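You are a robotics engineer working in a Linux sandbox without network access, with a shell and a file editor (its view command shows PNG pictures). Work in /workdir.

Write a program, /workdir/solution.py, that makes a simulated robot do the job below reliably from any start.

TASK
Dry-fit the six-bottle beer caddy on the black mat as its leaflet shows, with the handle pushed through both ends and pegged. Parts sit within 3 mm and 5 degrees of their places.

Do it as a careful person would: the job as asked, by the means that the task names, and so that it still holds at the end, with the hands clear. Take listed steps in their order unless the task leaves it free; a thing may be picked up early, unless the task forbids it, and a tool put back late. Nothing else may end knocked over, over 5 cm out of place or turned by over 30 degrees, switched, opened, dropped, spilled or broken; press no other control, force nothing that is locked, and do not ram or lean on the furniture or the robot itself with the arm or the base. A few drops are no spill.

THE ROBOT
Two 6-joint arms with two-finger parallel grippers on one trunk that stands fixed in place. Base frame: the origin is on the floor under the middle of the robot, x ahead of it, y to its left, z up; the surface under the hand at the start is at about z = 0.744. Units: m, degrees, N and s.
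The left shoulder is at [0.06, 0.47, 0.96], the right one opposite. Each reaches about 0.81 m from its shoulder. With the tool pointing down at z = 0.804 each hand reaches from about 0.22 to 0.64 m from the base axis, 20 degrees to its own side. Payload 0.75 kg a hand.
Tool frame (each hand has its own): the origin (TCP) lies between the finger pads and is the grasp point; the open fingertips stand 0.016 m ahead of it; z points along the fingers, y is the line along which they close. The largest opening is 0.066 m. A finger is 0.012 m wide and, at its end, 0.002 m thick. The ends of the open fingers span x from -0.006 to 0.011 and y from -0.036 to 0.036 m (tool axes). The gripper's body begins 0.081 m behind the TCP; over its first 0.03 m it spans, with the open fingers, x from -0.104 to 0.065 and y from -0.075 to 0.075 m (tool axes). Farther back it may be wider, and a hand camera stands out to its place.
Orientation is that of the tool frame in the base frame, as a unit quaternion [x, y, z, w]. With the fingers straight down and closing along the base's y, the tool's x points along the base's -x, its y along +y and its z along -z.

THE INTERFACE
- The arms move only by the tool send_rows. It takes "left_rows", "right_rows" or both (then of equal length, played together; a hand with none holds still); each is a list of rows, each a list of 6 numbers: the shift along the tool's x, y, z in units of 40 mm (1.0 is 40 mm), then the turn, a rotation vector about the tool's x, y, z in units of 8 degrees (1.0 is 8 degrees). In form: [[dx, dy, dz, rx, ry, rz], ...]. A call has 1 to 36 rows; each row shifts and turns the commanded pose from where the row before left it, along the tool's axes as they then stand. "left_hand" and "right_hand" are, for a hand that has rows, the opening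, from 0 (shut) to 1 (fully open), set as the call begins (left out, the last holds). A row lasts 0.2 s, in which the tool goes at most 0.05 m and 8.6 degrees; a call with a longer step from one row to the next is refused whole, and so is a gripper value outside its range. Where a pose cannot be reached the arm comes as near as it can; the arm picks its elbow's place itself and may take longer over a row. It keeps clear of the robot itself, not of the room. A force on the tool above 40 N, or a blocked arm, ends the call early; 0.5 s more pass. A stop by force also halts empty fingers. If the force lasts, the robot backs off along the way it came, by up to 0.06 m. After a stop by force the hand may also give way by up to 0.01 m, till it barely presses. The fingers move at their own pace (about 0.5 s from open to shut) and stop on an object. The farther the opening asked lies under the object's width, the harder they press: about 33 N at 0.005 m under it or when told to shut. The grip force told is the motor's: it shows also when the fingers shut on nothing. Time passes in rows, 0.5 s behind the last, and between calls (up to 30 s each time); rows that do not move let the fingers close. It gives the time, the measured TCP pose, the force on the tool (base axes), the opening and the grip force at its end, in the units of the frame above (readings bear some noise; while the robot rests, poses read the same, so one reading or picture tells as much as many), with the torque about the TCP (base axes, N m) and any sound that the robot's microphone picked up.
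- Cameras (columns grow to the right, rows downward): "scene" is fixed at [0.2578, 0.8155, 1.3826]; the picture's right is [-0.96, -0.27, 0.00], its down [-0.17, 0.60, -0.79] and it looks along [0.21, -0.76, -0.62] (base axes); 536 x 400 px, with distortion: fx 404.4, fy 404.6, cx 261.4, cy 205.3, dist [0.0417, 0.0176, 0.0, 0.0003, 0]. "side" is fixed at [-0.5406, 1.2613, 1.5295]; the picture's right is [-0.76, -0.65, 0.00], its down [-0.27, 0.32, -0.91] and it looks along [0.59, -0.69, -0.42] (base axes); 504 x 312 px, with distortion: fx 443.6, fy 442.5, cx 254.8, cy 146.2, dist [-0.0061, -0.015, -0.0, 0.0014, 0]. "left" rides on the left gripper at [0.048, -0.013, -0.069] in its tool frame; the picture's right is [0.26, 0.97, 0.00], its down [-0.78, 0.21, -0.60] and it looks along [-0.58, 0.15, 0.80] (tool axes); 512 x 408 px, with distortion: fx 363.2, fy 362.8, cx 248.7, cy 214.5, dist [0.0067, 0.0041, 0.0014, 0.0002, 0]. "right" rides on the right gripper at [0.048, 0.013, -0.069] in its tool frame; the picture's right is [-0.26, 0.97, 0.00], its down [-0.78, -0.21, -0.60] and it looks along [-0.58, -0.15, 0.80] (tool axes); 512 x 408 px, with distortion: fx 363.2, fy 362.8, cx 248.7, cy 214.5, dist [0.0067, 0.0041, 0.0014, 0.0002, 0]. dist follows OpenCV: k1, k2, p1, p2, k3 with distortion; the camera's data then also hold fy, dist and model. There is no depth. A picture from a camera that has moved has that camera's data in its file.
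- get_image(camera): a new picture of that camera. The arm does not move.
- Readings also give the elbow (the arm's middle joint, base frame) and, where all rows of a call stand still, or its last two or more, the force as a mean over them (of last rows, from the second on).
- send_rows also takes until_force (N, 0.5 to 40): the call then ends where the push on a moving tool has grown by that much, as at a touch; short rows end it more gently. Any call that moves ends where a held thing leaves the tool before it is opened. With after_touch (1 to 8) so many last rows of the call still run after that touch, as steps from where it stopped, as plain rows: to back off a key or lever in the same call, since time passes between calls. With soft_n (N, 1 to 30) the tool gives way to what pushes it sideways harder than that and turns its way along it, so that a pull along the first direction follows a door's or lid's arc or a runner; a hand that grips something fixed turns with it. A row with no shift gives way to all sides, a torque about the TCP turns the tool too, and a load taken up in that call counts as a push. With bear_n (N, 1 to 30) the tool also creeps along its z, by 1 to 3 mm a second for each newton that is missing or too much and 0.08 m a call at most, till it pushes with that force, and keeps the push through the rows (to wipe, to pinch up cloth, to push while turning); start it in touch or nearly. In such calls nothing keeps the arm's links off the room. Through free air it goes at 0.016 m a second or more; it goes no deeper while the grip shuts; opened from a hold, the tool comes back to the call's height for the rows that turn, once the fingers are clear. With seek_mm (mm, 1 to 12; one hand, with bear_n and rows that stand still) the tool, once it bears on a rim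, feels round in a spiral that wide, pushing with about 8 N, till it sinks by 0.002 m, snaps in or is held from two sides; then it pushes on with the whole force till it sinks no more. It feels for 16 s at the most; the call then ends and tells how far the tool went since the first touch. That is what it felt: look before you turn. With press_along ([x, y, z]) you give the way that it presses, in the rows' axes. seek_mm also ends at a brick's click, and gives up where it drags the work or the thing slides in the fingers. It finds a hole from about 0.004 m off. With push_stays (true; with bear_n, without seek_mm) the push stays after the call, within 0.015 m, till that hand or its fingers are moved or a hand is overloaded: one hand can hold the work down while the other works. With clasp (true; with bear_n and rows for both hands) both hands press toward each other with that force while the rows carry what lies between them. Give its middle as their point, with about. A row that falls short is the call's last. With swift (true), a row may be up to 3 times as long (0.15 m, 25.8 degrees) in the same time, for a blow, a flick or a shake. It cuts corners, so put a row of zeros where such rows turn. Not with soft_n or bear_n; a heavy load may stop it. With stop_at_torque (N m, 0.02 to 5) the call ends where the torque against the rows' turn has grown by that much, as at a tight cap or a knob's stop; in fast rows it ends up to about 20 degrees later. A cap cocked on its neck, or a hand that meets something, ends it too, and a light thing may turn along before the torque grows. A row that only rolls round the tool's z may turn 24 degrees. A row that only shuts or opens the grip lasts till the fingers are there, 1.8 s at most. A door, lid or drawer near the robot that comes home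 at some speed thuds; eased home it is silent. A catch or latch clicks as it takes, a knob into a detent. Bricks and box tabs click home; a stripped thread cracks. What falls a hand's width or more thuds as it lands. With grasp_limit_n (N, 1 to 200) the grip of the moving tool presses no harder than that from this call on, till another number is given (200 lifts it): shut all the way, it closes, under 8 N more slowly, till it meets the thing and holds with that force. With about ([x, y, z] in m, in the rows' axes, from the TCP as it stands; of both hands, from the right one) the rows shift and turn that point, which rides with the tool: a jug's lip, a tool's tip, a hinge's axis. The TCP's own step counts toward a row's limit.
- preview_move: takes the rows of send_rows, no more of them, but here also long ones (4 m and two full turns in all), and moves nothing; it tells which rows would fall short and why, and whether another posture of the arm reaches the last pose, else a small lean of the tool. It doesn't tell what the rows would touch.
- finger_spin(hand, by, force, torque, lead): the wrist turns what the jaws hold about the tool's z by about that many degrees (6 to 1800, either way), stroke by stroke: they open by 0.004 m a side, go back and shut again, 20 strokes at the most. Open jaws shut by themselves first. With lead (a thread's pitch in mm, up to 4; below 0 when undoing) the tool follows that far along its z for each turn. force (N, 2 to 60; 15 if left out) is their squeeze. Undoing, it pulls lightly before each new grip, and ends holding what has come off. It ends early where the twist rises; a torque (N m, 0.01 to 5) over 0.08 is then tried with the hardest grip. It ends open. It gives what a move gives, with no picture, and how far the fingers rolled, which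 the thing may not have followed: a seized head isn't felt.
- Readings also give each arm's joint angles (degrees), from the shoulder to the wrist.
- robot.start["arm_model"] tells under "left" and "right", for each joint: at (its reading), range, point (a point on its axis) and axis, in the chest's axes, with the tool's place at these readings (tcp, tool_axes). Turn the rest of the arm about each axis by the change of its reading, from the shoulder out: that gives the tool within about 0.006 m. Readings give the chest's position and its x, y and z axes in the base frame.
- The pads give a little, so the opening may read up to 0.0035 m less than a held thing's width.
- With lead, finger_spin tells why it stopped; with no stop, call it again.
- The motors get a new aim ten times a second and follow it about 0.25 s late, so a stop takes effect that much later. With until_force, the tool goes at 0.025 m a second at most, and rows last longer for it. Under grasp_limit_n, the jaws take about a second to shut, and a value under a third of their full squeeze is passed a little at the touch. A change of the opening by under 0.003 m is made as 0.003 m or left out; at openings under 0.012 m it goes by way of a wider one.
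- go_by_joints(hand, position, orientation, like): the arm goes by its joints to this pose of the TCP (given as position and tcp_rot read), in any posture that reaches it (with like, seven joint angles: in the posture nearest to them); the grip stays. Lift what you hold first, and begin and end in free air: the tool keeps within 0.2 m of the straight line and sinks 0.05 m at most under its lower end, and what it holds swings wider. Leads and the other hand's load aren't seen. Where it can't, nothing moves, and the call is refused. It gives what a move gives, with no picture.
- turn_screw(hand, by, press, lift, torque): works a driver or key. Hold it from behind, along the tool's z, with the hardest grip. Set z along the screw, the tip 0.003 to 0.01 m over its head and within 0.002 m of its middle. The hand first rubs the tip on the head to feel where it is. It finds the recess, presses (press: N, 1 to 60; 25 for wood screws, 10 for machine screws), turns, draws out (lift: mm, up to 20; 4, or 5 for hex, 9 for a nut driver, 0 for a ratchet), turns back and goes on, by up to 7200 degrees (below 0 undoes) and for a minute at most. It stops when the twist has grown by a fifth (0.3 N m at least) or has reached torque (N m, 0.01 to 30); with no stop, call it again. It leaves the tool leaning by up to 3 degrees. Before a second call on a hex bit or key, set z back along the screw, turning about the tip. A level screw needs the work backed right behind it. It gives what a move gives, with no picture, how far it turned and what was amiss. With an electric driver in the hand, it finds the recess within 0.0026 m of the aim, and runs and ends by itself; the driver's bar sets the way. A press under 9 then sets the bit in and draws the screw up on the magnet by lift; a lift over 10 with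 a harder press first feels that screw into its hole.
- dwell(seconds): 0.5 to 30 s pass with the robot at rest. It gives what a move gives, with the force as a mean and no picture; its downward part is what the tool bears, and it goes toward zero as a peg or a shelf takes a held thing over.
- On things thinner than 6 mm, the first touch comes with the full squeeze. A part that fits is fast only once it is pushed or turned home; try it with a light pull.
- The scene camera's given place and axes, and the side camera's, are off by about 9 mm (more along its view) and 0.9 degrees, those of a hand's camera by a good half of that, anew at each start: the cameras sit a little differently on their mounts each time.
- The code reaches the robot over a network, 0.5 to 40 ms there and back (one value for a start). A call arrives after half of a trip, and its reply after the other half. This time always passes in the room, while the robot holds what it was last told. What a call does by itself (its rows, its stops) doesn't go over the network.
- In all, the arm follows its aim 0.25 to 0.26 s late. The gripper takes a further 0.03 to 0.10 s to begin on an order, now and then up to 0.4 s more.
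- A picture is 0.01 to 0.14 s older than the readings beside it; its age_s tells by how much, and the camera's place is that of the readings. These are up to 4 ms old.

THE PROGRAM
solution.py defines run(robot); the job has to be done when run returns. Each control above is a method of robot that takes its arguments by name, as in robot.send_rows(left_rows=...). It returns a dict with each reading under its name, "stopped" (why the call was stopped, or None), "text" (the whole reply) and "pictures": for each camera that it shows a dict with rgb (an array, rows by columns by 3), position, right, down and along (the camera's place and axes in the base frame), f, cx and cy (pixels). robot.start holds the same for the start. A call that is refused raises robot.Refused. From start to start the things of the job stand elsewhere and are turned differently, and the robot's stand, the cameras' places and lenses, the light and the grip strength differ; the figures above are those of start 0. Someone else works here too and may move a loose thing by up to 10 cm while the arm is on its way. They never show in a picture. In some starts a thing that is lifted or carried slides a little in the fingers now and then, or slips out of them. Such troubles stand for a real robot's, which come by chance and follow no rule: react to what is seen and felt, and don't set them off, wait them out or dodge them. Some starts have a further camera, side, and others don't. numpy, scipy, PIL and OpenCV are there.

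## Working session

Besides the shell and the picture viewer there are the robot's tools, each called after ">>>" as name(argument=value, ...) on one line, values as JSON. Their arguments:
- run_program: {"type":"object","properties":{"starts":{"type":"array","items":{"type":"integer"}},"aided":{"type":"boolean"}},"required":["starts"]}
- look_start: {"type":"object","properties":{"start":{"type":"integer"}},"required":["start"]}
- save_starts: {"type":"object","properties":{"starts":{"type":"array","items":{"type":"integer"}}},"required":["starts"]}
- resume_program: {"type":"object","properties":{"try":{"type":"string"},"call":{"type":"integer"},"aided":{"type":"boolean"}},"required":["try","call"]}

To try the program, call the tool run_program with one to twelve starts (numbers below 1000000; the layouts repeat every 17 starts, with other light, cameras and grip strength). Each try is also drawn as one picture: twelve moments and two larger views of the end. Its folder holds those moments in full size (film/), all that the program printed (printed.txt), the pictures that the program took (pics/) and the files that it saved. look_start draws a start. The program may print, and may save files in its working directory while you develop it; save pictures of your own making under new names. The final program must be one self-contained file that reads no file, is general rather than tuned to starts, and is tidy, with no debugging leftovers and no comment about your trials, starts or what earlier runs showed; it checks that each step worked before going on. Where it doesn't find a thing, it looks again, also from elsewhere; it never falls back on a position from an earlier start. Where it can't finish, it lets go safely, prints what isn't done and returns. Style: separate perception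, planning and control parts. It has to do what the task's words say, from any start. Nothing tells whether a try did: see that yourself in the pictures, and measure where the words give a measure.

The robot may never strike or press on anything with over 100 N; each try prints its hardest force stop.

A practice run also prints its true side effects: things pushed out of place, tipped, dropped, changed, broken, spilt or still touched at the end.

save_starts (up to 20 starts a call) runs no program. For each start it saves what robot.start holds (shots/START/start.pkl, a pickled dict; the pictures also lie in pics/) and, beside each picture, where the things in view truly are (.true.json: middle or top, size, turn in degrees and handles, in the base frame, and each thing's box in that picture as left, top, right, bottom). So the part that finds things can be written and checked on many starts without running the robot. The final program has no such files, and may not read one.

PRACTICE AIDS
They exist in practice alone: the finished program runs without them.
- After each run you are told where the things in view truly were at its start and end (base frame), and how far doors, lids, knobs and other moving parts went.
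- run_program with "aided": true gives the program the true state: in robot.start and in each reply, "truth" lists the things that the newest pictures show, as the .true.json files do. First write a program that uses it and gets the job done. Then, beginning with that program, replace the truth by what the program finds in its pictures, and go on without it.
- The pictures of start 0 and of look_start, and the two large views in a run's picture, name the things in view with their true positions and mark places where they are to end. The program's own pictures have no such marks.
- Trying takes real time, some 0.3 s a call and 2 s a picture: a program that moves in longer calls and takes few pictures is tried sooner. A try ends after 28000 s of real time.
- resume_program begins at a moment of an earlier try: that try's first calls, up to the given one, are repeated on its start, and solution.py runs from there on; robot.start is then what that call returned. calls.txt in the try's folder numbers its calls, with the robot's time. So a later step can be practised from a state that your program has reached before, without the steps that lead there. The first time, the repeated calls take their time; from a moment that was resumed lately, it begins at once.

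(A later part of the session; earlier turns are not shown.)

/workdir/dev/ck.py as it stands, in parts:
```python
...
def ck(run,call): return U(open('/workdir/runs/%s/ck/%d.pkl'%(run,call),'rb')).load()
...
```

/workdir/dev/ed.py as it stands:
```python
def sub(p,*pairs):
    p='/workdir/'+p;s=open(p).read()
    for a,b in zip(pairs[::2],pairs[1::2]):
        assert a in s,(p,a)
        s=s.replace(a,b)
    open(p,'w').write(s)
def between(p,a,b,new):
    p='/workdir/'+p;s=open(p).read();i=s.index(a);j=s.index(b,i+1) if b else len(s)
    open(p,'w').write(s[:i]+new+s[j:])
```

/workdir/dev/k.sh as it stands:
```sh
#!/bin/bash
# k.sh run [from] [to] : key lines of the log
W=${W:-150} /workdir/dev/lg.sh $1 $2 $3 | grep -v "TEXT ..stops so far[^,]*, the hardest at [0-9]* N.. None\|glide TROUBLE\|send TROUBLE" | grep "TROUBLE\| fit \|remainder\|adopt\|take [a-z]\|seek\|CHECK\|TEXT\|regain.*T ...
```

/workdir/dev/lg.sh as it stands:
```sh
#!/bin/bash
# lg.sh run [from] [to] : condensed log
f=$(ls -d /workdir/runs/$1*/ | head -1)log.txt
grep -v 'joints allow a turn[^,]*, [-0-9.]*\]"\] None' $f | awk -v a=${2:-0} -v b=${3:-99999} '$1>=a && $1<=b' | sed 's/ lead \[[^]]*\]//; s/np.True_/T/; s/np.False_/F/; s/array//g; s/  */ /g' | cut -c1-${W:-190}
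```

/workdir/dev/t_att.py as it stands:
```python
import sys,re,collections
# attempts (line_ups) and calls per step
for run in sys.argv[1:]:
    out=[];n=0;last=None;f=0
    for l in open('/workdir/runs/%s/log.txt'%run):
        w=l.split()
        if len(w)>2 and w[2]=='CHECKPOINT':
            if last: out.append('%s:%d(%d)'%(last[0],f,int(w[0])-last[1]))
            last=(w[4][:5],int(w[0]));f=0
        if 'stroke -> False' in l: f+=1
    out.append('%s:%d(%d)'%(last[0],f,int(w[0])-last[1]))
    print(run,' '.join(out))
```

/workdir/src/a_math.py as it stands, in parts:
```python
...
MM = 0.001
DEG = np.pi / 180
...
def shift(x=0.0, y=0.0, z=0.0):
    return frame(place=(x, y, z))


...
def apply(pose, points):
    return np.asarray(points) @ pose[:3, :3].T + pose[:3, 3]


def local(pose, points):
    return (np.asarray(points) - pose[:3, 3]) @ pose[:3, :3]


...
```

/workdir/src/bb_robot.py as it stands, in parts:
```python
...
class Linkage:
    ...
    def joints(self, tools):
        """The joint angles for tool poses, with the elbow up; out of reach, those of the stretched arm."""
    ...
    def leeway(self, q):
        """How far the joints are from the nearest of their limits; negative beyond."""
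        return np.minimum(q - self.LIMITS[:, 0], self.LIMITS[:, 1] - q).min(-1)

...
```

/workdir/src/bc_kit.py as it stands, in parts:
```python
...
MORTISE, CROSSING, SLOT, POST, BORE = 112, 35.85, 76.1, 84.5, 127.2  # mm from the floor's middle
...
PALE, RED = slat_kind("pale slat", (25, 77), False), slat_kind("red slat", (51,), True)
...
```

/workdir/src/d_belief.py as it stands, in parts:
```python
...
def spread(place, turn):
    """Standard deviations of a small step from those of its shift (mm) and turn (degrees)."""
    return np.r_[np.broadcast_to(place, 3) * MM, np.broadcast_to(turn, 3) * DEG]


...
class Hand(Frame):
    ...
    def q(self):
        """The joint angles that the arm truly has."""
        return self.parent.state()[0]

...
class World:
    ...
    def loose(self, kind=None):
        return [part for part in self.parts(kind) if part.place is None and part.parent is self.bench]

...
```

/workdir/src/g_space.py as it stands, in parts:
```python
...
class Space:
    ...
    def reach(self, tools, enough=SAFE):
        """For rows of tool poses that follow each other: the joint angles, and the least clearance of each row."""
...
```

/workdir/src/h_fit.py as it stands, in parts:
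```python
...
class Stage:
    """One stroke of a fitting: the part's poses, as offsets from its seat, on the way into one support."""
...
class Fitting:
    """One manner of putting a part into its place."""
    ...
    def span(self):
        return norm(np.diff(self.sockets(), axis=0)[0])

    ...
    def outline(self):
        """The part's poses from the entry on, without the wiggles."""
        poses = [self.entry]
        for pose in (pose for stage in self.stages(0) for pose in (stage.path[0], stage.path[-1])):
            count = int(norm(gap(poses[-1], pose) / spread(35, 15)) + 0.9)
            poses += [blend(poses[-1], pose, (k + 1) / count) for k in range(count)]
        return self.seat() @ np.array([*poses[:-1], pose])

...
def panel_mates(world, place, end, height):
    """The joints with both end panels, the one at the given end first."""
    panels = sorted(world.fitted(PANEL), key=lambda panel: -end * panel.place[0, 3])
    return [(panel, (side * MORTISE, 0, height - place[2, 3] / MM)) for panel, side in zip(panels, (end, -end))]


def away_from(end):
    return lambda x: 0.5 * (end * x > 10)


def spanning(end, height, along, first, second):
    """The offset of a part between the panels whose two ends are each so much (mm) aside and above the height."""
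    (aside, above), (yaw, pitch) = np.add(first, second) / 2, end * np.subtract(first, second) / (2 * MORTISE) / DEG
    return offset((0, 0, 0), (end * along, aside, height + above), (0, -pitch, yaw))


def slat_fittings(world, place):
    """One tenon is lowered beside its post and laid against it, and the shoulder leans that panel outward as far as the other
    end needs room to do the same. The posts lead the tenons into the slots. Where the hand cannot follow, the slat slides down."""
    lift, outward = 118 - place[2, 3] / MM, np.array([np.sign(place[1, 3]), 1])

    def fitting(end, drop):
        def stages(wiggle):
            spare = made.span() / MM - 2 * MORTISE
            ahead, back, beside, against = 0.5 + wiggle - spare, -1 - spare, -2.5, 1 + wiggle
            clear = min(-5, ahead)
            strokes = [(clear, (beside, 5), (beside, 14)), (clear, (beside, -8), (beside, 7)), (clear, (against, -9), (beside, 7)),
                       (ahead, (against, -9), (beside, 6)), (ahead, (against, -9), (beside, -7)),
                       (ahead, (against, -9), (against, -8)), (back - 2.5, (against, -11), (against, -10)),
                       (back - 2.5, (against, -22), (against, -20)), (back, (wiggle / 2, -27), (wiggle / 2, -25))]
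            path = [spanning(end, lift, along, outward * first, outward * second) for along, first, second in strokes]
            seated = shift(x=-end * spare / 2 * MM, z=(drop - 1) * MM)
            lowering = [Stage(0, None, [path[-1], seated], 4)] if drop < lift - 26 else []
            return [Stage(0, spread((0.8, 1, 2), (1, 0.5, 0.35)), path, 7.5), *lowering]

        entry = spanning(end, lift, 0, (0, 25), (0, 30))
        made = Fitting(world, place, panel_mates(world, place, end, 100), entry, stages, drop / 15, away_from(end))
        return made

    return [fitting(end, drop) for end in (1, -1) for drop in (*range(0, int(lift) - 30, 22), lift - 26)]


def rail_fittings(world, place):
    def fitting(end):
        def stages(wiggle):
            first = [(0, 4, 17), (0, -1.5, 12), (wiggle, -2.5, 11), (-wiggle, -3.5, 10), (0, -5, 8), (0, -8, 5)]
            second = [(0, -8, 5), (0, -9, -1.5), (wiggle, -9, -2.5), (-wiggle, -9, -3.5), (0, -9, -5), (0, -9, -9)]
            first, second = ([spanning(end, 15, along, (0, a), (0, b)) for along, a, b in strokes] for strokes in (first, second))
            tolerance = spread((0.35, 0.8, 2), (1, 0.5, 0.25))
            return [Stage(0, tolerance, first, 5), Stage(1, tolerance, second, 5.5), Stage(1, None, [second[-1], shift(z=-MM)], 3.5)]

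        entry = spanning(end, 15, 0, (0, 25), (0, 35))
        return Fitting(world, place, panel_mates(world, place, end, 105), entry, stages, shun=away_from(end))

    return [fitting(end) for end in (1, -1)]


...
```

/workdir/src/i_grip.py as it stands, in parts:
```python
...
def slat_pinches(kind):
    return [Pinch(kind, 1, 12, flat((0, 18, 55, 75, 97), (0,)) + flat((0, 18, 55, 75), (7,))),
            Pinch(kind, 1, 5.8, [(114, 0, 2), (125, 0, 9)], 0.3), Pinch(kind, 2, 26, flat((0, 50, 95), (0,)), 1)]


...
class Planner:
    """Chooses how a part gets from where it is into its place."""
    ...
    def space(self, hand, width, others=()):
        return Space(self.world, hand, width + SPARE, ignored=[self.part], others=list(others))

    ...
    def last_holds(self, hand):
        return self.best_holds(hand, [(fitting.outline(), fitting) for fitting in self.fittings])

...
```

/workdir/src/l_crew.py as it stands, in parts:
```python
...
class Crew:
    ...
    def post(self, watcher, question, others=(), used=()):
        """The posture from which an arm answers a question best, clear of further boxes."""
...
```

```bash
cd /workdir && cat src/bb_robot.py src/g_space.py && cat dev/t_slat.py dev/ck.py
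```

```text
# ---------------------------------------------------------------- the robot

FULL_OPEN, EMPTY = 66 * MM, 1.2 * MM
FULL_SQUEEZE = 200
PAD = np.array([3.5, 0, 11]) * MM  # the middle of the patch with which the fingers hold, in the tool's axes
FINGER_ROOTS = {side: Boxes.spanning((-30, 28, *sorted([side * 4, side * 27]), -72, -36)) for side in (1, -1)}


def finger_shape(side):
    """One finger, with the inner edge of its tip at y = 0."""
    def flanks(z):
        return -1.3 - 0.38 * (16 - z), 8.55 + 0.185 * (16 - z)

    def faces(x, z):
        return side * 0.1085 * (16 - z), side * (1.15 + 0.438 * (16 - z) + 0.18 * (x - 3.2))

    def section(x0, x1, z):
        return [(x, faces(x, z)[k], z) for x, k in ((x0, 0), (x1, 0), (x1, 1), (x0, 1))]

    apex, root = -1.6, -36
    (a0, b0), (a1, b1), (a2, b2) = flanks(16), flanks(apex), flanks(root)
    levels = [16, 11, 5, -3, -17, root]
    slices = [(*flanks(z0), *sorted([faces(0, z1)[0], faces(flanks(z0)[1], z0)[1]]), z0, z1)
              for z1, z0 in zip(levels, levels[1:])]
    shape = Shape([Taper(section(a0, b0, 16), section(a1, b1, apex)),
                   Taper(section(a1, 2, apex), section(a2, a2 + 2 - a1, root)),
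                   Taper(section(2, b1, apex), section(b2 + 2 - b1, b2, root))],
                  boxes=Boxes.join([Boxes.spanning(*slices), FINGER_ROOTS[side]]))
    z = shape.edges[:, :2, 2]
    outer = (np.ptp(z, axis=1) > MM) | (z[:, 0] > 0.01)
    shape.edges, shape.soft = shape.edges[outer], shape.soft[outer]
    return shape


FINGERS = {side: finger_shape(side) for side in (1, -1)}


class Linkage:
    """The geometry of one arm. Joint angles are six numbers, or rows of them."""

    UPPER, FOREARM, HAND = np.array([0.0595, 0, 0.3]), 0.3, 0.1997
    LIMITS = np.array([[-110, 110], [-95, 68], [22, 165], [-168, 168], [14, 121], [-168, 168]]) * DEG
    ROOMY = LIMITS + np.array([[5, -5], [5, -4], [10, -5], [5, -5], [4, -5], [5, -5]]) * DEG  # the range for detours
    LINKS = [Boxes.spanning((-30, 30, -50, 50, -30, 310), (0, 85, -55, 55, 270, 330)),
             Boxes.spanning((-30, 30, -50, 50, -25, 90), (-30, 30, -32, 32, 90, 200), (-30, 30, -42, 42, 200, 320)),
             Boxes.spanning((-30, 55, -36, 36, -20, 45))]

    def __init__(self, name):
        side = 1 if name == "left" else -1
        self.shoulder = np.array([0.06, 0.47 * side, 0.96])
        self.signs = np.array([-side, 1, 1, -side, 1, -side], float)
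        self.palm = Boxes.spanning((-30, 30, -75, 75, -102, -72), (-27, 27, -36, 36, -160, -102),
                                   (25, 66, *sorted([-side * 1, -side * 25]), -95, -67),
                                   (-105, -57, -23, 23, -137, -81), (-60, -25, -20, 20, -150, -100))

    def frames(self, q):
        """The poses of the upper arm, the forearm, the wrist and the tool."""
        q = np.moveaxis(q * self.signs, -1, 0)
        upper = rz(q[0]) @ ry(q[1])
        elbow = self.shoulder + upper @ self.UPPER
        fore = upper @ ry(q[2])
        middle = elbow + fore[..., 2] * self.FOREARM
        wrist = fore @ rz(q[3]) @ ry(q[4])
        return (frame(upper, self.shoulder), frame(fore, elbow), frame(wrist, middle),
                frame(wrist @ rz(q[5]), middle + wrist[..., 2] * self.HAND))

    def tool(self, q):
        return self.frames(q)[3]

    def screws(self, q):
        """What a turn of each joint does to the tool: columns of shift and turn about the base's origin."""
        upper, fore, wrist, _ = self.frames(q)
        axes = np.array([EZ, upper[:3, 1], fore[:3, 1], fore[:3, 2], wrist[:3, 1], wrist[:3, 2]]) * self.signs[:, None]
        points = np.array([link[:3, 3] for link in (upper, upper, fore, wrist, wrist, wrist)])
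        return np.vstack([np.cross(points, axes).T, axes.T])

    def loads(self, q):
        """The torques that the arm's weight puts on its joints."""
        upper, fore, wrist, tool = self.frames(q)
        masses = [(2, 0.79, apply(upper, [0.02, 0, 0.2])), (3, 0.73, apply(fore, [0, 0, 0.185])),
                  (5, 0.12, apply(wrist, [0, 0, 0.045])), (6, 0.84, apply(tool, [-0.012, 0, -0.105]))]
        screws = self.screws(q)
        return sum(-9.81 * mass * (np.arange(6) < borne) * (np.r_[EZ, np.cross(point, EZ)] @ screws)
                   for borne, mass, point in masses)

    def joints(self, tools):
        """The joint angles for tool poses, with the elbow up; out of reach, those of the stretched arm."""
        wrist = tools[..., :3, 3] - tools[..., :3, 2] * self.HAND - self.shoulder
        upper, kink = norm(self.UPPER), np.arctan2(self.UPPER[0], self.UPPER[2])
        bend = np.arccos(np.clip((norm(wrist) ** 2 - upper ** 2 - self.FOREARM ** 2) / (2 * upper * self.FOREARM), -1, 1))
        swing = np.arctan2(wrist[..., 1], wrist[..., 0])
        lean = (np.arctan2(norm(wrist[..., :2]), wrist[..., 2])
                - np.arctan2(self.FOREARM * np.sin(bend), upper + self.FOREARM * np.cos(bend)))
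        rest = np.swapaxes(rz(swing) @ ry(lean + bend), -1, -2) @ tools[..., :3, :3]
        return np.stack([swing, lean - kink, bend + kink, np.arctan2(rest[..., 1, 2], rest[..., 0, 2]),
                         np.arccos(np.clip(rest[..., 2, 2], -1, 1)),
                         np.arctan2(rest[..., 2, 1], -rest[..., 2, 0])], -1) * self.signs

    def leeway(self, q):
        """How far the joints are from the nearest of their limits; negative beyond."""
        return np.minimum(q - self.LIMITS[:, 0], self.LIMITS[:, 1] - q).min(-1)

    def hand(self, opening):
        """The gripper's boxes, in the tool's axes."""
        return Boxes.join([self.palm.grown(2 * MM), *[FINGERS[side].boxes.at(shift(y=side * opening / 2)) for side in FINGERS]])

    def closing(self, width, spare):
        """The gripper's boxes both before and after it shuts on something."""
        return Boxes.join([self.hand(width + spare), self.hand(width)])

    def links(self, q):
        return Boxes.join([boxes.at(pose) for boxes, pose in zip(self.LINKS, self.frames(q))])


TRUNK = Boxes.spanning((-300, 188, -620, 620, 700, 836), (-260, -140, -60, 60, 836, 1700), (-200, 40, -110, 110, 1450, 1700),
                       (-30, 150, 380, 560, 836, 915), (-30, 150, -560, -380, 836, 915))


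# ---------------------------------------------------------------- planning: free space and ways through it

class Trouble(Exception):
    """A step did not work out."""


class NoWay(Trouble):
    """No plan was found, and nothing has moved."""


class Space:
    """What one arm, with what it carries, has to keep clear of."""

    SWEEP = np.array([0.65, 0.65, 0.5, 0.22, 0.3, 0.16])  # about how far each joint moves the hand, m per radian
    SAFE = 25 * MM

    def __init__(self, world, hand, opening=None, load=None, ignored=(), others=None):
        """load: (part, its pose in the tool's axes); others: boxes in the place of the other arm."""
        self.linkage = hand.linkage
        self.gripper = hand.linkage.hand(hand.opening if opening is None else opening)
        self.load = load and load[0].shape.boxes.at(load[1])
        self.sweep = self.SWEEP + (norm(self.load.poses[:, :3, 3]) + norm(self.load.halves)).max() * 0.6 if load else self.SWEEP
        ignored = [*ignored, load and load[0]]
        things = [body.boxes.grown(world.slack(body)) for body in world.present() if body not in ignored]
        bench = Boxes.join([TABLE, SURROUNDINGS.grown(5 * MM), *[STRAYS] * world.searching]).at(world.bench.pose)
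        self.obstacles = Boxes.join([TRUNK, bench, *things, *([self.arm_of(world.other(hand))] if others is None else others)])

    @staticmethod
    def arm_of(hand, q=None, opening=None, margin=8 * MM):
        q = hand.q if q is None else q
        gripper = hand.linkage.hand(hand.opening if opening is None else opening)
        return Boxes.join([hand.linkage.links(q).grown(margin), gripper.at(hand.linkage.tool(q)).grown(margin)])

    def clearance(self, q, enough=SAFE):
        """The least gap that the arm and its load keep; -1 beyond the joints' limits."""
        upper, fore, wrist, tool = self.linkage.frames(q)
        upper, fore, wrist = (boxes.at(pose) for boxes, pose in zip(Linkage.LINKS, (upper, fore, wrist)))
        carried = Boxes.join([self.gripper, self.load] if self.load else [self.gripper]).at(tool)
        out = np.minimum(Boxes.join([fore, wrist, carried]).clearance(self.obstacles, enough), carried.clearance(upper, enough))
        if self.load:
            out = np.minimum(out, self.load.at(tool).clearance(fore, enough))
        return np.where(self.linkage.leeway(q) < 0, -1, out)

    def reach(self, tools, enough=SAFE):
        """For rows of tool poses that follow each other: the joint angles, and the least clearance of each row."""
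        q = self.linkage.joints(tools)
        good = np.all(self.linkage.leeway(q) > 0, -1) & np.all(np.abs(np.diff(q, axis=-2)) < 40 * DEG, (-1, -2))
        clear = np.full(good.shape, -1.0)
        if good.any():
            clear[good] = self.clearance(q[good], enough).min(-1)
        return q, clear

    def length(self, a, b):
        return norm((b - a) * self.sweep)

    def route(self, start, goal, patience=1500):
        """Corners of a free way in joint space. Near its ends the way may be as narrow as they are."""
        start = np.clip(start, *(self.linkage.LIMITS + [1e-4, -1e-4]).T)
        ends = np.array([start, goal])
        floors = np.minimum(self.clearance(ends), self.SAFE)
        if floors[1] < 0:
            raise NoWay("the goal is not free")
        floors = floors - 0.3 * np.abs(floors) - 0.2 * MM
        rng = np.random.default_rng(0)

        def free_part(a, b):
            """The last free point on the line from a to b."""
            line = np.linspace(a, b, int(self.length(a, b) / 0.012) + 2)[1:]
            needed = np.minimum((floors + 0.12 * self.length(line[:, None], ends)).min(1), self.SAFE)
            for first in range(0, len(line), 24):
                blocked = np.flatnonzero(self.clearance(line[first:first + 24]) < needed[first:first + 24])
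                if len(blocked):
                    return line[first + blocked[0] - 3] if first + blocked[0] >= 3 else a
            return b

        def joined(a, b):
            return np.array_equal(free_part(a, b), b)

        def escape(end):
            """A point up from an end, or back along its fingers."""
            tool = self.linkage.tool(end)
            away = unit(rng.uniform(0, 1) * EZ - rng.uniform(0, 1) * tool[:3, 2] + rng.normal(0, 0.25, 3))
            return self.linkage.joints(moved(tool, away * rng.uniform(0.03, 0.2)))

        if joined(start, goal):
            return [start, goal]
        trees = [[(end, None)] for end in ends]

        def grow(tree, aim):
            near = int(np.argmin(self.length(np.array([node for node, _ in tree]), aim)))
            new = free_part(tree[near][0], aim)
            if not np.array_equal(new, tree[near][0]):
                tree.append((new, near))
            return np.array_equal(new, aim)

        def branch(tree):
            nodes, k = [], len(tree) - 1
            while k is not None:
                nodes.append(tree[k][0])
                k = tree[k][1]
            return nodes

        for turn in range(patience):
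            side = turn % 2
            if turn < 8 or rng.random() < 0.4:
                aim = escape(trees[side][rng.integers(len(trees[side]))][0])
            else:
                aim = start + (goal - start) * rng.random() + rng.normal(0, min(0.25 + turn / 150, 1), 6) * [0.6, 0.6, 0.6, 1, 1, 1]
            size = len(trees[side])
            grow(trees[side], np.clip(aim, *self.linkage.ROOMY.T))
            if len(trees[side]) > size and grow(trees[1 - side], trees[side][-1][0]):
                return self.shortened(branch(trees[0])[::-1] + branch(trees[1])[1:], joined, rng)
        raise NoWay("no free way was found")

    def shortened(self, corners, joined, rng):
        for turn in range(16):
            k = 0
            while turn % 5 == 0 and k < len(corners) - 2:
                if joined(corners[k], corners[k + 2]):
                    del corners[k + 1]
                else:
                    k += 1
            if len(corners) > 2:
                k = rng.integers(1, len(corners) - 1)
                cut = corners[k] + (corners[k + rng.choice([-1, 1])] - corners[k]) * rng.uniform(0.2, 0.7)
                if joined(corners[k - 1], cut) and joined(cut, corners[k + 1]):
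                    corners[k] = cut
        return corners

    def paced(self, corners):
        """Joint angles for each row along a way: slowly where it is narrow, with a rest at each corner."""
        rows = []
        for a, b in zip(corners, corners[1:]):
            line = np.linspace(a, b, int(self.length(a, b) / 0.01) + 3)
            tools = self.linkage.tool(line)
            pace = np.clip(self.clearance(line, 0.05)[1:] * 0.9, 0.012, 0.044)
            turned = norm(rotvec(inv(tools[:-1]) @ tools[1:]))
            time_at = np.r_[0, np.cumsum(np.maximum(norm(np.diff(tools[:, :3, 3], axis=0)) / pace, turned / (8 * DEG)) + 1e-6)]
            shares = np.interp(np.linspace(0, time_at[-1], int(time_at[-1]) + 2)[1:], time_at, np.linspace(0, 1, len(line)))
            rows += [a + (b - a) * share for share in (*shares, 1)]
        return np.array(rows)
exec(open('/workdir/dev/ck.py').read())
import sys,re,os
for run in sys.argv[1:]:
    step=None;n=0
    for l in open('/workdir/runs/%s/log.txt'%run):
        w=l.split()
        if len(w)>3 and w[2]=='CHECKPOINT': step=int(w[3]);n=0
        if step in (7,9,11) and 'remainder ->' in l and n<4:
            n+=1
            c=int(w[0]);W=st(run,c)[0]
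            hand=next(h for h in W.hands.values() if W.held(h));p=W.held(hand)
            T=inv(p.pose)@hand.pose
            cs=apply(T,np.array([[-1.3,0,16],[8.55,0,16]])*MM)/MM
            s=np.sign(cs[0,0]);up=np.sign(p.pose[2,2])
            cs=cs[:,[0,2]]*[s,up];cs=cs[np.argsort(cs[:,1])]
            pans=sorted(W.fitted(PANEL),key=lambda b:-s*local(p.pose,b.pose[:3,3])[0])
            lean=[(local(W.floor.pose,apply(b.pose,np.array([0,0,.1])))[0]*np.sign(b.place[0,3]))/MM-112 for b in pans]
            print(run[4:],step,c,hand.name[0],'tilt %.0f'%(np.arccos(-hand.pose[2,2])/DEG),'low',cs[0].round(1),'up',cs[1].round(1),'out',np.round(lean,1),l.split('->')[1].strip()[:70])
exec(open('/workdir/dev/lib.py').read())
class U(pickle.Unpickler):
    def persistent_load(s,k):
        if isinstance(k,dict): return Picture(dict(k,rgb=cv2.imdecode(np.frombuffer(k['rgb'],np.uint8),1)))
        return None if k=='rec' else eval(k,globals())
    def find_class(s,m,n):
        if n.split('.')[0] in globals() and not m.startswith(('numpy','scipy')): return eval(n,globals())
        return super().find_class(m,n)
def ck(run,call): return U(open('/workdir/runs/%s/ck/%d.pkl'%(run,call),'rb')).load()
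def st(run,call): return U(open('/workdir/runs/%s/st/%04d.pkl'%(run,call),'rb')).load()
def sp(v): return (np.asarray(v)/spread(1,1)).round(1)
```

```bash
cd /workdir && rm -rf src_bak_ctx14 && cp -r src src_bak_ctx14 && cat dev/ed.py dev/lib.py build.py && grep -c CHECKPOINT runs/037_start128/log.txt && grep CHECKPOINT runs/037_start128/log.txt runs/037_start133/log.txt runs/037_start120/log.txt runs/033_start103/log.txt | awk '{print $1,$3,$4}' | tr '\n' ';'; python3 dev/t_slat.py 037_start120 037_start123 037_start130 037_start132
```

```text
def sub(p,*pairs):
    p='/workdir/'+p;s=open(p).read()
    for a,b in zip(pairs[::2],pairs[1::2]):
        assert a in s,(p,a)
        s=s.replace(a,b)
    open(p,'w').write(s)
def between(p,a,b,new):
    p='/workdir/'+p;s=open(p).read();i=s.index(a);j=s.index(b,i+1) if b else len(s)
    open(p,'w').write(s[:i]+new+s[j:])
import time,sys,json,glob,pickle,os
for f in sorted(glob.glob('/workdir/src/*.py')): exec(compile(open(f).read(),f,'exec'))
np.set_printoptions(precision=3,suppress=True,linewidth=170)
def loaddata(f):
    f=f[:-4] if f.endswith('.png') else f
    d=json.load(open(f+'.json'));d['rgb']=cv2.imread(f+'.png')[...,::-1].copy();return d
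def draw(pic,st,wt=None,s=1):
    im=cv2.resize(pic.rgb[...,::-1].astype(np.uint8),None,fx=s,fy=s,interpolation=cv2.INTER_CUBIC)
    for i in range(len(st.pixel)):
        t=st.normal[i,::-1]*[1,-1]*st.length[i]*0.3;c=(0,255,0) if wt is None or wt[i]>0.3 else (255,0,255)
        a,b=[tuple(np.round((((st.pixel[i]+k*t)+0.5)*s-0.5)*16).astype(int)) for k in(1,-1)]
        cv2.line(im,a,b,c,1,cv2.LINE_AA,4)
    return im
def wire(im,pic,cam,boxes,col=(0,255,255),s=1):
    C=np.array(np.meshgrid([-1,1],[-1,1],[-1,1],indexing='ij')).reshape(3,-1).T
    for T,h in zip(boxes.poses,boxes.halves):
        P=apply(T,C*h)
        for i in range(8):
            for b in (1,2,4):
                if i&b: continue
                L=local(cam,np.linspace(P[i],P[i|b],30));L=L[(L[:,2]>0.02)&(np.abs(L[:,:2]).max(1)<1.2*L[:,2])]
                if len(L)>1: cv2.polylines(im,[np.round((pic.project(L)+.5)*s*16-8).astype(np.int32)],False,col,1,cv2.LINE_AA,4)
    return im
def sheet(ims,cols,out):
    H=max(i.shape[0] for i in ims);W=max(i.shape[1] for i in ims);c=np.zeros((-(-len(ims)//cols)*H,cols*W,3),np.uint8)
    for k,i in enumerate(ims): c[k//cols*H:k//cols*H+i.shape[0],k%cols*W:k%cols*W+i.shape[1]]=i
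    cv2.imwrite(out,c)
def over(S,s=1,label=''):
    W=S.world;st=S.stretches(W.present()+list(W.hands.values()));im=draw(S.picture,st,None,s)
    cv2.putText(im,label,(4,20),0,.6,(0,255,255),2);return im
# build.py [dev files...] -> solution.py
import sys,glob
src=''.join(open(f).read().rstrip('\n')+'\n' for f in sorted(glob.glob('src/*.py')))
if __name__=='__main__':
    for f in sys.argv[1:]: src+='\n\n'+open(f).read()
    open('solution.py','w').write(src);print(len(src.splitlines()),'lines')
8
runs/037_start128/log.txt: 8 CHECKPOINT;runs/037_start128/log.txt: 64 CHECKPOINT;runs/037_start128/log.txt: 106 CHECKPOINT;runs/037_start128/log.txt: 148 CHECKPOINT;runs/037_start128/log.txt: 190 CHECKPOINT;runs/037_start128/log.txt: 222 CHECKPOINT;runs/037_start128/log.txt: 289 CHECKPOINT;runs/037_start128/log.txt: 340 CHECKPOINT;runs/037_start133/log.txt: 8 CHECKPOINT;runs/037_start133/log.txt: 90 CHECKPOINT;runs/037_start133/log.txt: 113 CHECKPOINT;runs/037_start133/log.txt: 162 CHECKPOINT;runs/037_start133/log.txt: 215 CHECKPOINT;runs/037_start133/log.txt: 252 CHECKPOINT;runs/037_start133/log.txt: 287 CHECKPOINT;runs/037_start133/log.txt: 322 CHECKPOINT;runs/037_start120/log.txt: 7 CHECKPOINT;runs/037_start120/log.txt: 167 CHECKPOINT;runs/037_start120/log.txt: 190 CHECKPOINT;runs/037_start120/log.txt: 234 CHECKPOINT;runs/037_start120/log.txt: 288 CHECKPOINT;runs/037_start120/log.txt: 330 CHECKPOINT;runs/037_start120/log.txt: 379 CHECKPOINT;runs/037_start120/log.txt: 415 CHECKPOINT;runs/037_start120/log.txt: 448 CHECKPOINT;runs/037_start120/log.txt: 476 CHECKPOINT;runs/037_start120/log.txt: 513 CHECKPOINT;runs/037_start120/log.txt: 553 CHECKPOINT;runs/037_start120/log.txt: 597 CHECKPOINT;runs/037_start120/log.txt: 628 CHECKPOINT;runs/037_start120/log.txt: 673 CHECKPOINT;runs/037_start120/log.txt: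 728 CHECKPOINT;runs/037_start120/log.txt: 893 CHECKPOINT;runs/037_start120/log.txt: 1033 CHECKPOINT;runs/037_start120/log.txt: 1078 CHECKPOINT;runs/033_start103/log.txt: 2 CHECKPOINT;runs/033_start103/log.txt: 74 CHECKPOINT;runs/033_start103/log.txt: 103 CHECKPOINT;runs/033_start103/log.txt: 126 CHECKPOINT;runs/033_start103/log.txt: 186 CHECKPOINT;runs/033_start103/log.txt: 217 CHECKPOINT;runs/033_start103/log.txt: 249 CHECKPOINT;runs/033_start103/log.txt: 291 CHECKPOINT;start120 7 327 r tilt 68 low [121.6   1.5] up [117.9  10.6] out [-0.1  0.6] 0.9 of 7.5 astray 1.6 off [-1.  -1.   0.8  0.2 -0.1  0.1]
start120 9 382 r tilt 68 low [120.5   2.4] up [116.9  11.6] out [0.1 0.5] 1.5 of 7.5 astray 1.7 off [-0.2 -1.3  0.5  0.4 -0.6  0.1]
start120 11 459 r tilt 71 low [120.8   2.3] up [117.5  11.5] out [0.3 0.7] 7.2 of 7.5 astray 1.5 off [-1.1 -0.5  5.   0.4 -1.2  0.1]
start123 7 257 r tilt 68 low [121.4   2.6] up [117.7  11.7] out [0.5 0.1] 10.7 of 7.5 astray 2.9 off [-0.6 -1.9  7.1 -0.3  1.8  0.5]
start123 7 269 r tilt 66 low [121.4   2.7] up [117.4  11.7] out [0.6 0.2] 11.0 of 7.5 astray 5.2 off [-1.7 -3.1  8.5  0.1  1.2  0.9]
start123 7 277 r tilt 64 low [121.4   3.1] up [117.1  12. ] out [0.6 0.3] 2.7 of 7.5 astray 0.6 off [ 0.7 -0.3 -1.7  0.6 -2.3 -0.1]
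start123 9 332 r tilt 67 low [120.7   3.2] up [116.9  12.3] out [0.2 0. ] 9.0 of 7.5 astray 2.7 off [-0.1 -1.9  5.5 -0.5  1.8  0.5]
start123 9 340 r tilt 66 low [120.4   3. ] up [116.3  12. ] out [-0.2  0.2] 3.4 of 7.5 astray 0.8 off [ 0.4 -0.5  0.2 -0.2 -1.6 -0.2]
start123 11 399 r tilt 68 low [122.1   1.2] up [118.4  10.3] out [0.3 0.1] -0.6 of 7.5 astray 1.1 off [-0.3 -0.7 -1.7 -0.1 -0.6 -0.2]
start130 7 297 r tilt 79 low [119.2   3. ] up [117.4  12.7] out [-0.7  0.5] -0.3 of 7.5 astray 0.6 off [ 0.1 -0.4 -3.4  0.2 -1.6  0.1]
start130 9 382 r tilt 67 low [119.8   1.7] up [116.2  10.9] out [-0.1  0.1] 1.0 of 7.5 astray 0.8 off [-0.1  0.6 -0.   0.2 -0.5 -0.1]
start130 11 453 r tilt 82 low [119.3   2. ] up [118.   11.8] out [ 0.6 -0.1] 0.4 of 7.5 astray 0.5 off [ 0.3 -0.3 -1.8  0.3 -1.1 -0.1]
start132 7 294 r tilt 80 low [123.8   0.7] up [122.2  10.4] out [-0.3  0.4] 0.9 of 7.5 astray 0.8 off [ 0.  -0.6 -4.7  0.2 -3.   0. ]
start132 9 352 r tilt 68 low [120.9   1.2] up [117.2  10.3] out [0.1 0.5] 3.3 of 7.5 astray 1.5 off [-1.5  0.3  2.9  0.2  0.2 -0. ]
start132 11 411 r tilt 75 low [120.8   2.2] up [118.4  11.8] out [0.1 0.6] 1.1 of 7.5 astray 2.5 off [ 0.8  1.6 -2.  -0.  -1.6 -0.4]
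```

```bash
cd /workdir && python3 - <<'E'
exec(open('dev/ed.py').read())
between('src/h_fit.py','def slat_fittings','def rail_fittings','''def slat_fittings(world, place):
    """One tenon is lowered beside its post and laid against it, and the shoulder leans that panel outward as far as the other
    end needs room to do the same. The posts lead the tenons into the slots. Where the hand cannot follow, the slat slides down;
    where it is held by a tenon, that end stays so high that the fingers remain above the post."""
    lift, outward = 118 - place[2, 3] / MM, np.array([np.sign(place[1, 3]), 1])

    def fitting(end, drop, last=-25):
        def stages(wiggle):
            spare = made.span() / MM - 2 * MORTISE
            ahead, back, beside, against = 0.5 + wiggle - spare, -1 - spare, -2.5, 1 + wiggle
            clear = min(-5, ahead)
            strokes = [(clear, (beside, 5), (beside, 14)), (clear, (beside, -8), (beside, 7)), (clear, (against, -9), (beside, 7)),
                       (ahead, (against, -9), (beside, 6)), (ahead, (against, -9), (beside, -7)),
                       (ahead, (against, -9), (against, -8)), (back - 2.5, (against, -11), (against, -10)),
                       (back - 2.5, (against, -22), (against, last + 4)), (back, (wiggle / 2, -27), (wiggle / 2, last))]
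            path = [spanning(end, lift, along, outward * first, outward * second) for along, first, second in strokes]
            seated = shift(x=-end * spare / 2 * MM, z=(drop - 1) * MM)
            lowering = [Stage(0, None, [path[-1], seated], 4)] if drop < lift - 26 else []
            return [Stage(0, spread((0.8, 1, 2), (1, 0.5, 0.35)), path, min(7.5, -15 - last)), *lowering]

        entry = spanning(end, lift, 0, (0, 25), (0, 30))
        made = Fitting(world, place, panel_mates(world, place, end, 100), entry, stages, drop / 15 + 0.6 * (last + 25), away_from(end))
        return made

    ways = [(drop,) for drop in range(0, int(lift) - 30, 22)] + [(lift - 26, last) for last in (-25, -21, -19, -17)]
    return [fitting(end, *way) for end in (1, -1) for way in ways]


''')
sub('src/i_grip.py','[(114, 0, 2), (125, 0, 9)], 0.3)','[(114, 0, 2), (117, 0, 13)], 0.3)')
E
cat > dev/t_far.py <<'E'
exec(open('/workdir/dev/ck.py').read())
import sys
def cks(run):
    return {int(l.split()[3]):int(l.split()[0]) for l in open('/workdir/runs/%s/log.txt'%run) if 'CHECKPOINT' in l}
for run in sys.argv[1:]:
  for step,kind,k in ((7,PALE,0),(9,RED,0),(11,PALE,2)):
    c=cks(run).get(step)
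    if c is None: continue
    W=ck(run,c)[0].world
    part=W.loose(kind)[0]
    P=Planner(W,part);P.fittings=slat_fittings(W,kind.places[k])
    t=time.time()
    for hand in W.hands.values():
        hs=sorted(P.last_holds(hand).values(),key=lambda h:h.cost)
        print(run,step,hand.name,len(hs),'%.1fs'%(time.time()-t))
        for h in hs[:4]:
            cs=apply(h.grip,np.array([[-1.3,0,16],[8.55,0,16]])*MM)/MM;cs=cs[:,[0,2]];cs=cs[np.argsort(cs[:,1])]
            o=h.fitting.outline();q=hand.linkage.joints(o@h.grip)
            e=local(W.floor.pose,apply(o[-1],np.array([np.sign(cs[0,0])*112,0,-13])*MM))/MM
            cl=P.space(hand,h.width).reach((o@h.grip)[None],12*MM)[1]/MM
            print('    cost %.1f w %.1f tilt %.0f'%(h.cost,h.width/MM,np.arccos(-(o[-1]@h.grip)[2,2])/DEG),cs.round(1).tolist(),'fcost %.1f'%h.fitting.cost,'bottom %.1f'%e[2],'j2 %.1f'%(q[:,1].max()/DEG),'leeway %.1f'%(hand.linkage.leeway(q).min()/DEG),'clear',cl.round(1))
E
python3 dev/t_far.py 037_start128 037_start133 037_start120 033_start103
```

```text
037_start128 7 left 0 0.1s
037_start128 7 right 10 0.4s
    cost 17.2 w 5.8 tilt 58 [[115.1, 6.3], [110.1, 14.9]] fcost 9.3 bottom 88.2 j2 54.7 leeway 13.3 clear [0.7]
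    cost 17.2 w 5.8 tilt 65 [[114.2, 6.7], [110.4, 15.8]] fcost 9.3 bottom 88.2 j2 56.0 leeway 12.0 clear [0.5]
    cost 17.2 w 5.8 tilt 58 [[115.2, 6.1], [110.3, 14.7]] fcost 9.3 bottom 88.2 j2 54.6 leeway 13.4 clear [0.7]
    cost 17.3 w 5.8 tilt 65 [[114.3, 6.4], [110.5, 15.5]] fcost 9.3 bottom 88.2 j2 55.6 leeway 12.4 clear [0.5]
037_start133 7 left 8 0.3s
    cost 17.0 w 5.8 tilt 57 [[-115.1, 6.3], [-110.1, 14.9]] fcost 9.3 bottom 88.3 j2 50.1 leeway 17.9 clear [0.7]
    cost 17.0 w 5.8 tilt 57 [[-115.2, 6.1], [-110.3, 14.7]] fcost 9.3 bottom 88.3 j2 49.8 leeway 18.2 clear [0.7]
    cost 17.1 w 5.8 tilt 65 [[-114.2, 6.7], [-110.4, 15.8]] fcost 9.3 bottom 88.3 j2 52.1 leeway 15.9 clear [0.5]
    cost 17.1 w 5.8 tilt 65 [[-114.3, 6.4], [-110.5, 15.5]] fcost 9.3 bottom 88.3 j2 51.5 leeway 16.5 clear [0.5]
037_start133 7 right 0 0.4s
037_start120 7 left 0 0.1s
037_start120 7 right 8 0.3s
    cost 17.9 w 5.8 tilt 58 [[115.1, 6.3], [110.1, 14.9]] fcost 9.3 bottom 88.0 j2 59.0 leeway 9.0 clear [0.6]
    cost 17.9 w 5.8 tilt 58 [[115.2, 6.1], [110.3, 14.7]] fcost 9.3 bottom 88.0 j2 58.9 leeway 9.1 clear [0.6]
    cost 18.0 w 5.8 tilt 65 [[114.3, 6.4], [110.5, 15.5]] fcost 9.3 bottom 88.0 j2 59.6 leeway 8.4 clear [0.5]
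    cost 18.1 w 5.8 tilt 65 [[114.2, 6.7], [110.4, 15.8]] fcost 9.3 bottom 88.0 j2 60.0 leeway 8.0 clear [0.5]
037_start120 9 left 0 0.1s
037_start120 9 right 7 0.3s
    cost 16.3 w 5.8 tilt 57 [[115.1, 6.3], [110.1, 14.9]] fcost 7.5 bottom 88.2 j2 59.2 leeway 8.8 clear [0.6]
    cost 16.3 w 5.8 tilt 57 [[115.2, 6.1], [110.3, 14.7]] fcost 7.5 bottom 88.2 j2 59.2 leeway 8.8 clear [0.6]
    cost 16.4 w 5.8 tilt 65 [[114.3, 6.4], [110.5, 15.5]] fcost 7.5 bottom 88.2 j2 59.9 leeway 8.1 clear [0.4]
    cost 16.5 w 5.8 tilt 65 [[114.2, 6.7], [110.4, 15.8]] fcost 7.5 bottom 88.2 j2 60.2 leeway 7.8 clear [0.4]
037_start120 11 left 0 0.1s
037_start120 11 right 8 0.3s
    cost 14.4 w 5.8 tilt 57 [[115.1, 6.3], [110.1, 14.9]] fcost 5.8 bottom 87.7 j2 59.0 leeway 9.0 clear [0.6]
    cost 14.5 w 5.8 tilt 57 [[115.2, 6.1], [110.3, 14.7]] fcost 5.8 bottom 87.7 j2 58.9 leeway 9.1 clear [0.6]
    cost 14.6 w 5.8 tilt 65 [[114.3, 6.4], [110.5, 15.5]] fcost 5.8 bottom 87.7 j2 59.7 leeway 8.3 clear [0.5]
    cost 14.6 w 5.8 tilt 65 [[114.2, 6.7], [110.4, 15.8]] fcost 5.8 bottom 87.7 j2 60.0 leeway 8.0 clear [0.5]
033_start103 7 left 0 0.1s
033_start103 7 right 8 0.3s
    cost 17.7 w 5.8 tilt 57 [[115.1, 6.3], [110.1, 14.9]] fcost 9.3 bottom 88.3 j2 58.3 leeway 9.7 clear [0.6]
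    cost 17.8 w 5.8 tilt 57 [[115.2, 6.1], [110.3, 14.7]] fcost 9.3 bottom 88.3 j2 58.2 leeway 9.8 clear [0.6]
    cost 17.8 w 5.8 tilt 65 [[114.3, 6.4], [110.5, 15.5]] fcost 9.3 bottom 88.3 j2 59.0 leeway 9.0 clear [0.5]
    cost 17.9 w 5.8 tilt 65 [[114.2, 6.7], [110.4, 15.8]] fcost 9.3 bottom 88.3 j2 59.4 leeway 8.6 clear [0.5]
```

```bash
cd /workdir && grep CHECKPOINT runs/037_start128/log.txt; ls runs/037_start128/ck runs/037_start133/ck runs/033_start103/ck; cat dev/ex6.py; sed -n 1,200p dev/trace.py | grep -n -i "checkpoint\|cfg\|CFG" 
```

```text
   0     8 CHECKPOINT 0 survey 0
  12    64 CHECKPOINT 1 set_floor 12
  77   106 CHECKPOINT 2 end panel 77
 124   148 CHECKPOINT 3 end panel 124
 171   190 CHECKPOINT 4 long divider 171
 198   222 CHECKPOINT 5 short divider 198
 256   289 CHECKPOINT 6 short divider 256
 309   340 CHECKPOINT 7 pale slat 309
runs/033_start103/ck:
0.pkl
128.pkl
13.pkl
154.pkl
186.pkl
232.pkl
45.pkl
67.pkl

runs/037_start128/ck:
0.pkl
12.pkl
124.pkl
171.pkl
198.pkl
256.pkl
309.pkl
77.pkl

runs/037_start133/ck:
0.pkl
111.pkl
164.pkl
17.pkl
198.pkl
235.pkl
276.pkl
54.pkl
def run(robot):
    cfg=eval(open('/workdir/dev/cfg').read());R=Rec(robot,cfg.get('call',0))
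    try:
        if cfg.get('run'):
            J,first=restore('/workdir/runs/%s/ck/%d.pkl'%(cfg['run'],cfg['call']));J.sightings=[]
        else: J,first=Job(R),0
        STATE['world']=J.world;steps=J.steps();persist=Job.persist
        def traced(J,*step):
            k=next((k for k,s in enumerate(steps) if s is not None and len(s)==len(step) and all(a is b or a==b if not isinstance(a,np.ndarray) else a is b for a,b in zip(s[:4],step))),None)
            if k is not None: checkpoint((J,k),'%d %s'%(k,step[1].name if len(step)>1 else step[0].__name__))
            return persist(J,*step)
        Job.persist=traced;Job.steps=lambda J:steps[first:cfg.get('until',99)]
        J.run()
        for p in J.world.fitted(): say('END',nm(p),sp(gap(p.place,p.value) if p.kind is not FLOOR else gap(J.world.mat.pose@ON_MAT,p.pose)),'trust %s'%p.trust)
    except Exception: traceback.print_exc()
    print('calls',R.n,'wait %.0f total %.0f'%(R.wait,time.time()-T0))
105:def checkpoint(obj,label):
106:    n=STATE['rec'].n;say('CHECKPOINT',label,n);dump(obj,'ck/%d.pkl'%n)
```

```bash
cd /workdir && python3 - <<'E'
exec(open('dev/ed.py').read())
sub('src/h_fit.py','def fitting(end, drop, last=-25):','def fitting(end, drop, last=-23):',
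'(back - 2.5, (against, -22), (against, last + 4)), (back, (wiggle / 2, -27), (wiggle / 2, last))]','(back - 2.5, (against, -22), (against, last + 3)), (back, (wiggle / 2, -27), (wiggle / 2, last - wiggle))]',
'path, min(7.5, -15 - last))','path, 7.5)','drop / 15 + 0.6 * (last + 25)','drop / 15 + 0.6 * (last + 23)','(-25, -21, -19, -17)','(-23, -19, -17, -15)')
sub('dev/t_far.py',"int(l.split()[3]):int(l.split()[0])","int(l.split()[3]):int(l.split()[-1])")
E
python3 dev/t_far.py 037_start128 | head -8; echo "dict(run='037_start128',call=309,until=13)" > dev/cfg && python3 build.py dev/trace.py dev/ex6.py
```

```text
037_start128 7 left 0 0.1s
037_start128 7 right 10 0.3s
    cost 16.0 w 5.8 tilt 58 [[115.1, 6.3], [110.1, 14.9]] fcost 8.1 bottom 88.2 j2 54.7 leeway 13.3 clear [0.7]
    cost 16.0 w 5.8 tilt 65 [[114.2, 6.7], [110.4, 15.8]] fcost 8.1 bottom 88.2 j2 56.0 leeway 12.0 clear [0.5]
    cost 16.0 w 5.8 tilt 58 [[115.2, 6.1], [110.3, 14.7]] fcost 8.1 bottom 88.2 j2 54.6 leeway 13.4 clear [0.7]
    cost 16.1 w 5.8 tilt 65 [[114.3, 6.4], [110.5, 15.5]] fcost 8.1 bottom 88.2 j2 55.6 leeway 12.4 clear [0.5]
3515 lines
```

>>> resume_program(try="037_start128", call=309)

```text
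start 128: the program ran to its end; ended at 905 s after 213 calls; force stops 0; side effects: none; picture: runs/038_start128/film.png
truly, at the start (base frame, m): caddy floor middle [0.552, -0.002, 0.751], turned -90.0 degrees; end panel middle [0.505, -0.332, 0.874], turned 0.0 degrees; pale slat middle [0.419, 0.395, 0.763], turned 0.0 degrees; red slat middle [0.419, 0.226, 0.763], turned 0.0 degrees; pale slat middle [0.419, 0.311, 0.763], turned 0.0 degrees; top rail middle [0.35, -0.002, 0.757], turned -90.0 degrees; short divider middle [0.505, -0.207, 0.781], turned 0.0 degrees; handle peg middle [0.584, 0.298, 0.772], turned 129.0 degrees; end panel middle [0.505, -0.396, 0.874], turned 0.0 degrees; pale slat middle [0.419, 0.353, 0.763], turned 0.0 degrees; red slat middle [0.481, 0.159, 0.754], turned 180.0 degrees; pale slat middle [0.419, 0.269, 0.763], turned 0.0 degrees; top rail middle [0.412, -0.002, 0.757], turned -90.0 degrees; short divider middle [0.505, -0.267, 0.781], turned 0.0 degrees; handle peg middle [0.265, 0.201, 0.766], turned -52.0 degrees; long divider middle [0.335, -0.293, 0.786], turned -90.0 degrees
truly, at the end (base frame, m): caddy floor middle [0.551, -0.003, 0.751], turned -94.0 degrees; end panel middle [0.543, -0.115, 0.872], turned -4.0 degrees; pale slat middle [0.475, 0.002, 0.837], turned -94.0 degrees; red slat middle [0.475, 0.002, 0.811], turned 86.0 degrees; pale slat middle [0.475, 0.002, 0.785], turned 86.0 degrees; top rail middle [0.35, -0.002, 0.757], turned -90.0 degrees; short divider middle [0.549, -0.039, 0.795], turned -4.0 degrees; handle peg middle [0.584, 0.298, 0.772], turned 129.0 degrees; end panel middle [0.558, 0.109, 0.872], turned 176.0 degrees; pale slat middle [0.627, -0.008, 0.837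], turned 86.0 degrees; red slat middle [0.626, -0.008, 0.811], turned -94.0 degrees; pale slat middle [0.626, -0.008, 0.785], turned 86.0 degrees; top rail middle [0.412, -0.002, 0.757], turned -90.0 degrees; short divider middle [0.554, 0.033, 0.795], turned -4.0 degrees; handle peg middle [0.265, 0.201, 0.766], turned -52.0 degrees; long divider middle [0.551, -0.003, 0.792], turned 86.0 degrees
Not done: one top rail is not fitted; one top rail is not fitted; one handle is not fitted; one peg is not fitted; one peg is not fitted
calls 522 wait 178 total 411
```

```bash
cd /workdir; python3 dev/t_slat.py 038_start128; python3 dev/t_att.py 038_start128; W=170 dev/k.sh 038_start128 309 350
```

```text
start128 7 339 r tilt 59 low [114.8   5.7] up [109.9  14.2] out [0.2 0.3] 1.5 of 7.5 astray 0.9 off [-0.6  0.4  1.1  0.1 -0.2  0.2]
start128 9 408 r tilt 59 low [114.3   5.7] up [109.5  14.3] out [0.5 0.1] 0.6 of 7.5 astray 1.3 off [-1.1 -0.3  0.5 -0.1 -0.1 -0.2]
start128 11 478 r tilt 59 low [114.3   5.3] up [109.6  13.9] out [1.1 0.2] 0.7 of 7.5 astray 2.3 off [ 2.  -0.7  0.6  0.3 -0.  -0.2]
038_start128 pale:0(33) pale:0(39) red:0(36) red:0(28) pale:0(36) pale:0(41)
309 CHECKPOINT 7 pale slat 309
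309 take pale_slat0 left c[0. 0. 7.] tilt 7 head 176 q[ 28. 34. 97. 4. 56. -155.] cost 0.5
322 take pale_slat0 right c[-117. 0. -13.] tilt 44 head 78 q[ 47. 1. 97. 29. 47. -49.] cost 16.0
330 fit pale_slat0 f8.1 right c[-117. -0. -13.] tilt 57 head 85 q[16. 55. 55. 63. 62. 84.] cost 14.8
339 rem 1.5 a 0.9 off [-0.6 0.4 1.1 0.1 -0.2 0.2]
342 fit -> (([-0.8, -0.2, 0.8, 1.2, 0.3, -0.1]), 'floor', ([ 0.4, -1.6, 0.2, 0.1, 0. , -4. ]))
342 adopt -> ('pale_slat0', T, ([-0.8, -0.2, 0.8, 1.2, 0.3, -0.1]))
342 CHECKPOINT 8 pale slat 342
342 take pale_slat1 left c[-55. 0. 7.] tilt 7 head 1 q[ 30. 20. 125. -8. 30. 36.] cost 0.6
350 take pale_slat1 right c[ 0. 0. -7.] tilt 77 head 91 q[42. 35. 65. 82. 48. 95.] cost 3.7
```

```bash
cd /workdir && echo "dict(run='037_start133',call=276,until=13)" > dev/cfg
```

```text
(no output)
```

>>> resume_program(try="037_start133", call=276)

```text
start 133: the program ran to its end; ended at 867 s after 208 calls; force stops 0; side effects: none; picture: runs/039_start133/film.png
truly, at the start (base frame, m): caddy floor middle [0.552, 0.098, 0.751], turned -90.0 degrees; end panel middle [0.505, -0.232, 0.874], turned 0.0 degrees; pale slat middle [0.48, 0.547, 0.748], turned -155.0 degrees; red slat middle [0.419, 0.326, 0.763], turned 0.0 degrees; pale slat middle [0.419, 0.411, 0.763], turned 0.0 degrees; top rail middle [0.35, 0.098, 0.757], turned -90.0 degrees; short divider middle [0.505, -0.107, 0.781], turned 0.0 degrees; handle peg middle [0.408, 0.254, 0.766], turned -37.0 degrees; end panel middle [0.505, -0.296, 0.874], turned 0.0 degrees; pale slat middle [0.419, 0.452, 0.763], turned 0.0 degrees; red slat middle [0.419, 0.285, 0.763], turned 0.0 degrees; pale slat middle [0.419, 0.369, 0.763], turned 0.0 degrees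; top rail middle [0.412, 0.098, 0.757], turned -90.0 degrees; short divider middle [0.505, -0.167, 0.781], turned 0.0 degrees; handle peg middle [0.331, 0.527, 0.766], turned 52.0 degrees; long divider middle [0.335, -0.193, 0.786], turned -90.0 degrees
truly, at the end (base frame, m): caddy floor middle [0.55, 0.097, 0.751], turned -87.0 degrees; end panel middle [0.556, -0.015, 0.872], turned 3.0 degrees; pale slat middle [0.474, 0.093, 0.837], turned -87.0 degrees; red slat middle [0.474, 0.093, 0.811], turned -87.0 degrees; pale slat middle [0.474, 0.093, 0.785], turned -87.0 degrees; top rail middle [0.35, 0.098, 0.757], turned -90.0 degrees; short divider middle [0.552, 0.061, 0.795], turned 3.0 degrees; handle peg middle [0.408, 0.254, 0.766], turned -37.0 degrees; end panel middle [0.543, 0.209, 0.872], turned -177.0 degrees; pale slat middle [0.625, 0.102, 0.837], turned 93.0 degrees; red slat middle [0.625, 0.101, 0.811], turned -87.0 degrees; pale slat middle [0.626, 0.102, 0.785], turned 93.0 degrees; top rail middle [0.412, 0.098, 0.757], turned -90.0 degrees; short divider middle [0.548, 0.133, 0.795], turned -176.0 degrees; handle peg middle [0.331, 0.527, 0.766], turned 52.0 degrees; long divider middle [0.55, 0.097, 0.792], turned -87.0 degrees
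Not done: one top rail is not fitted; one top rail is not fitted; one handle is not fitted; one peg is not fitted; one peg is not fitted
calls 484 wait 185 total 381
```

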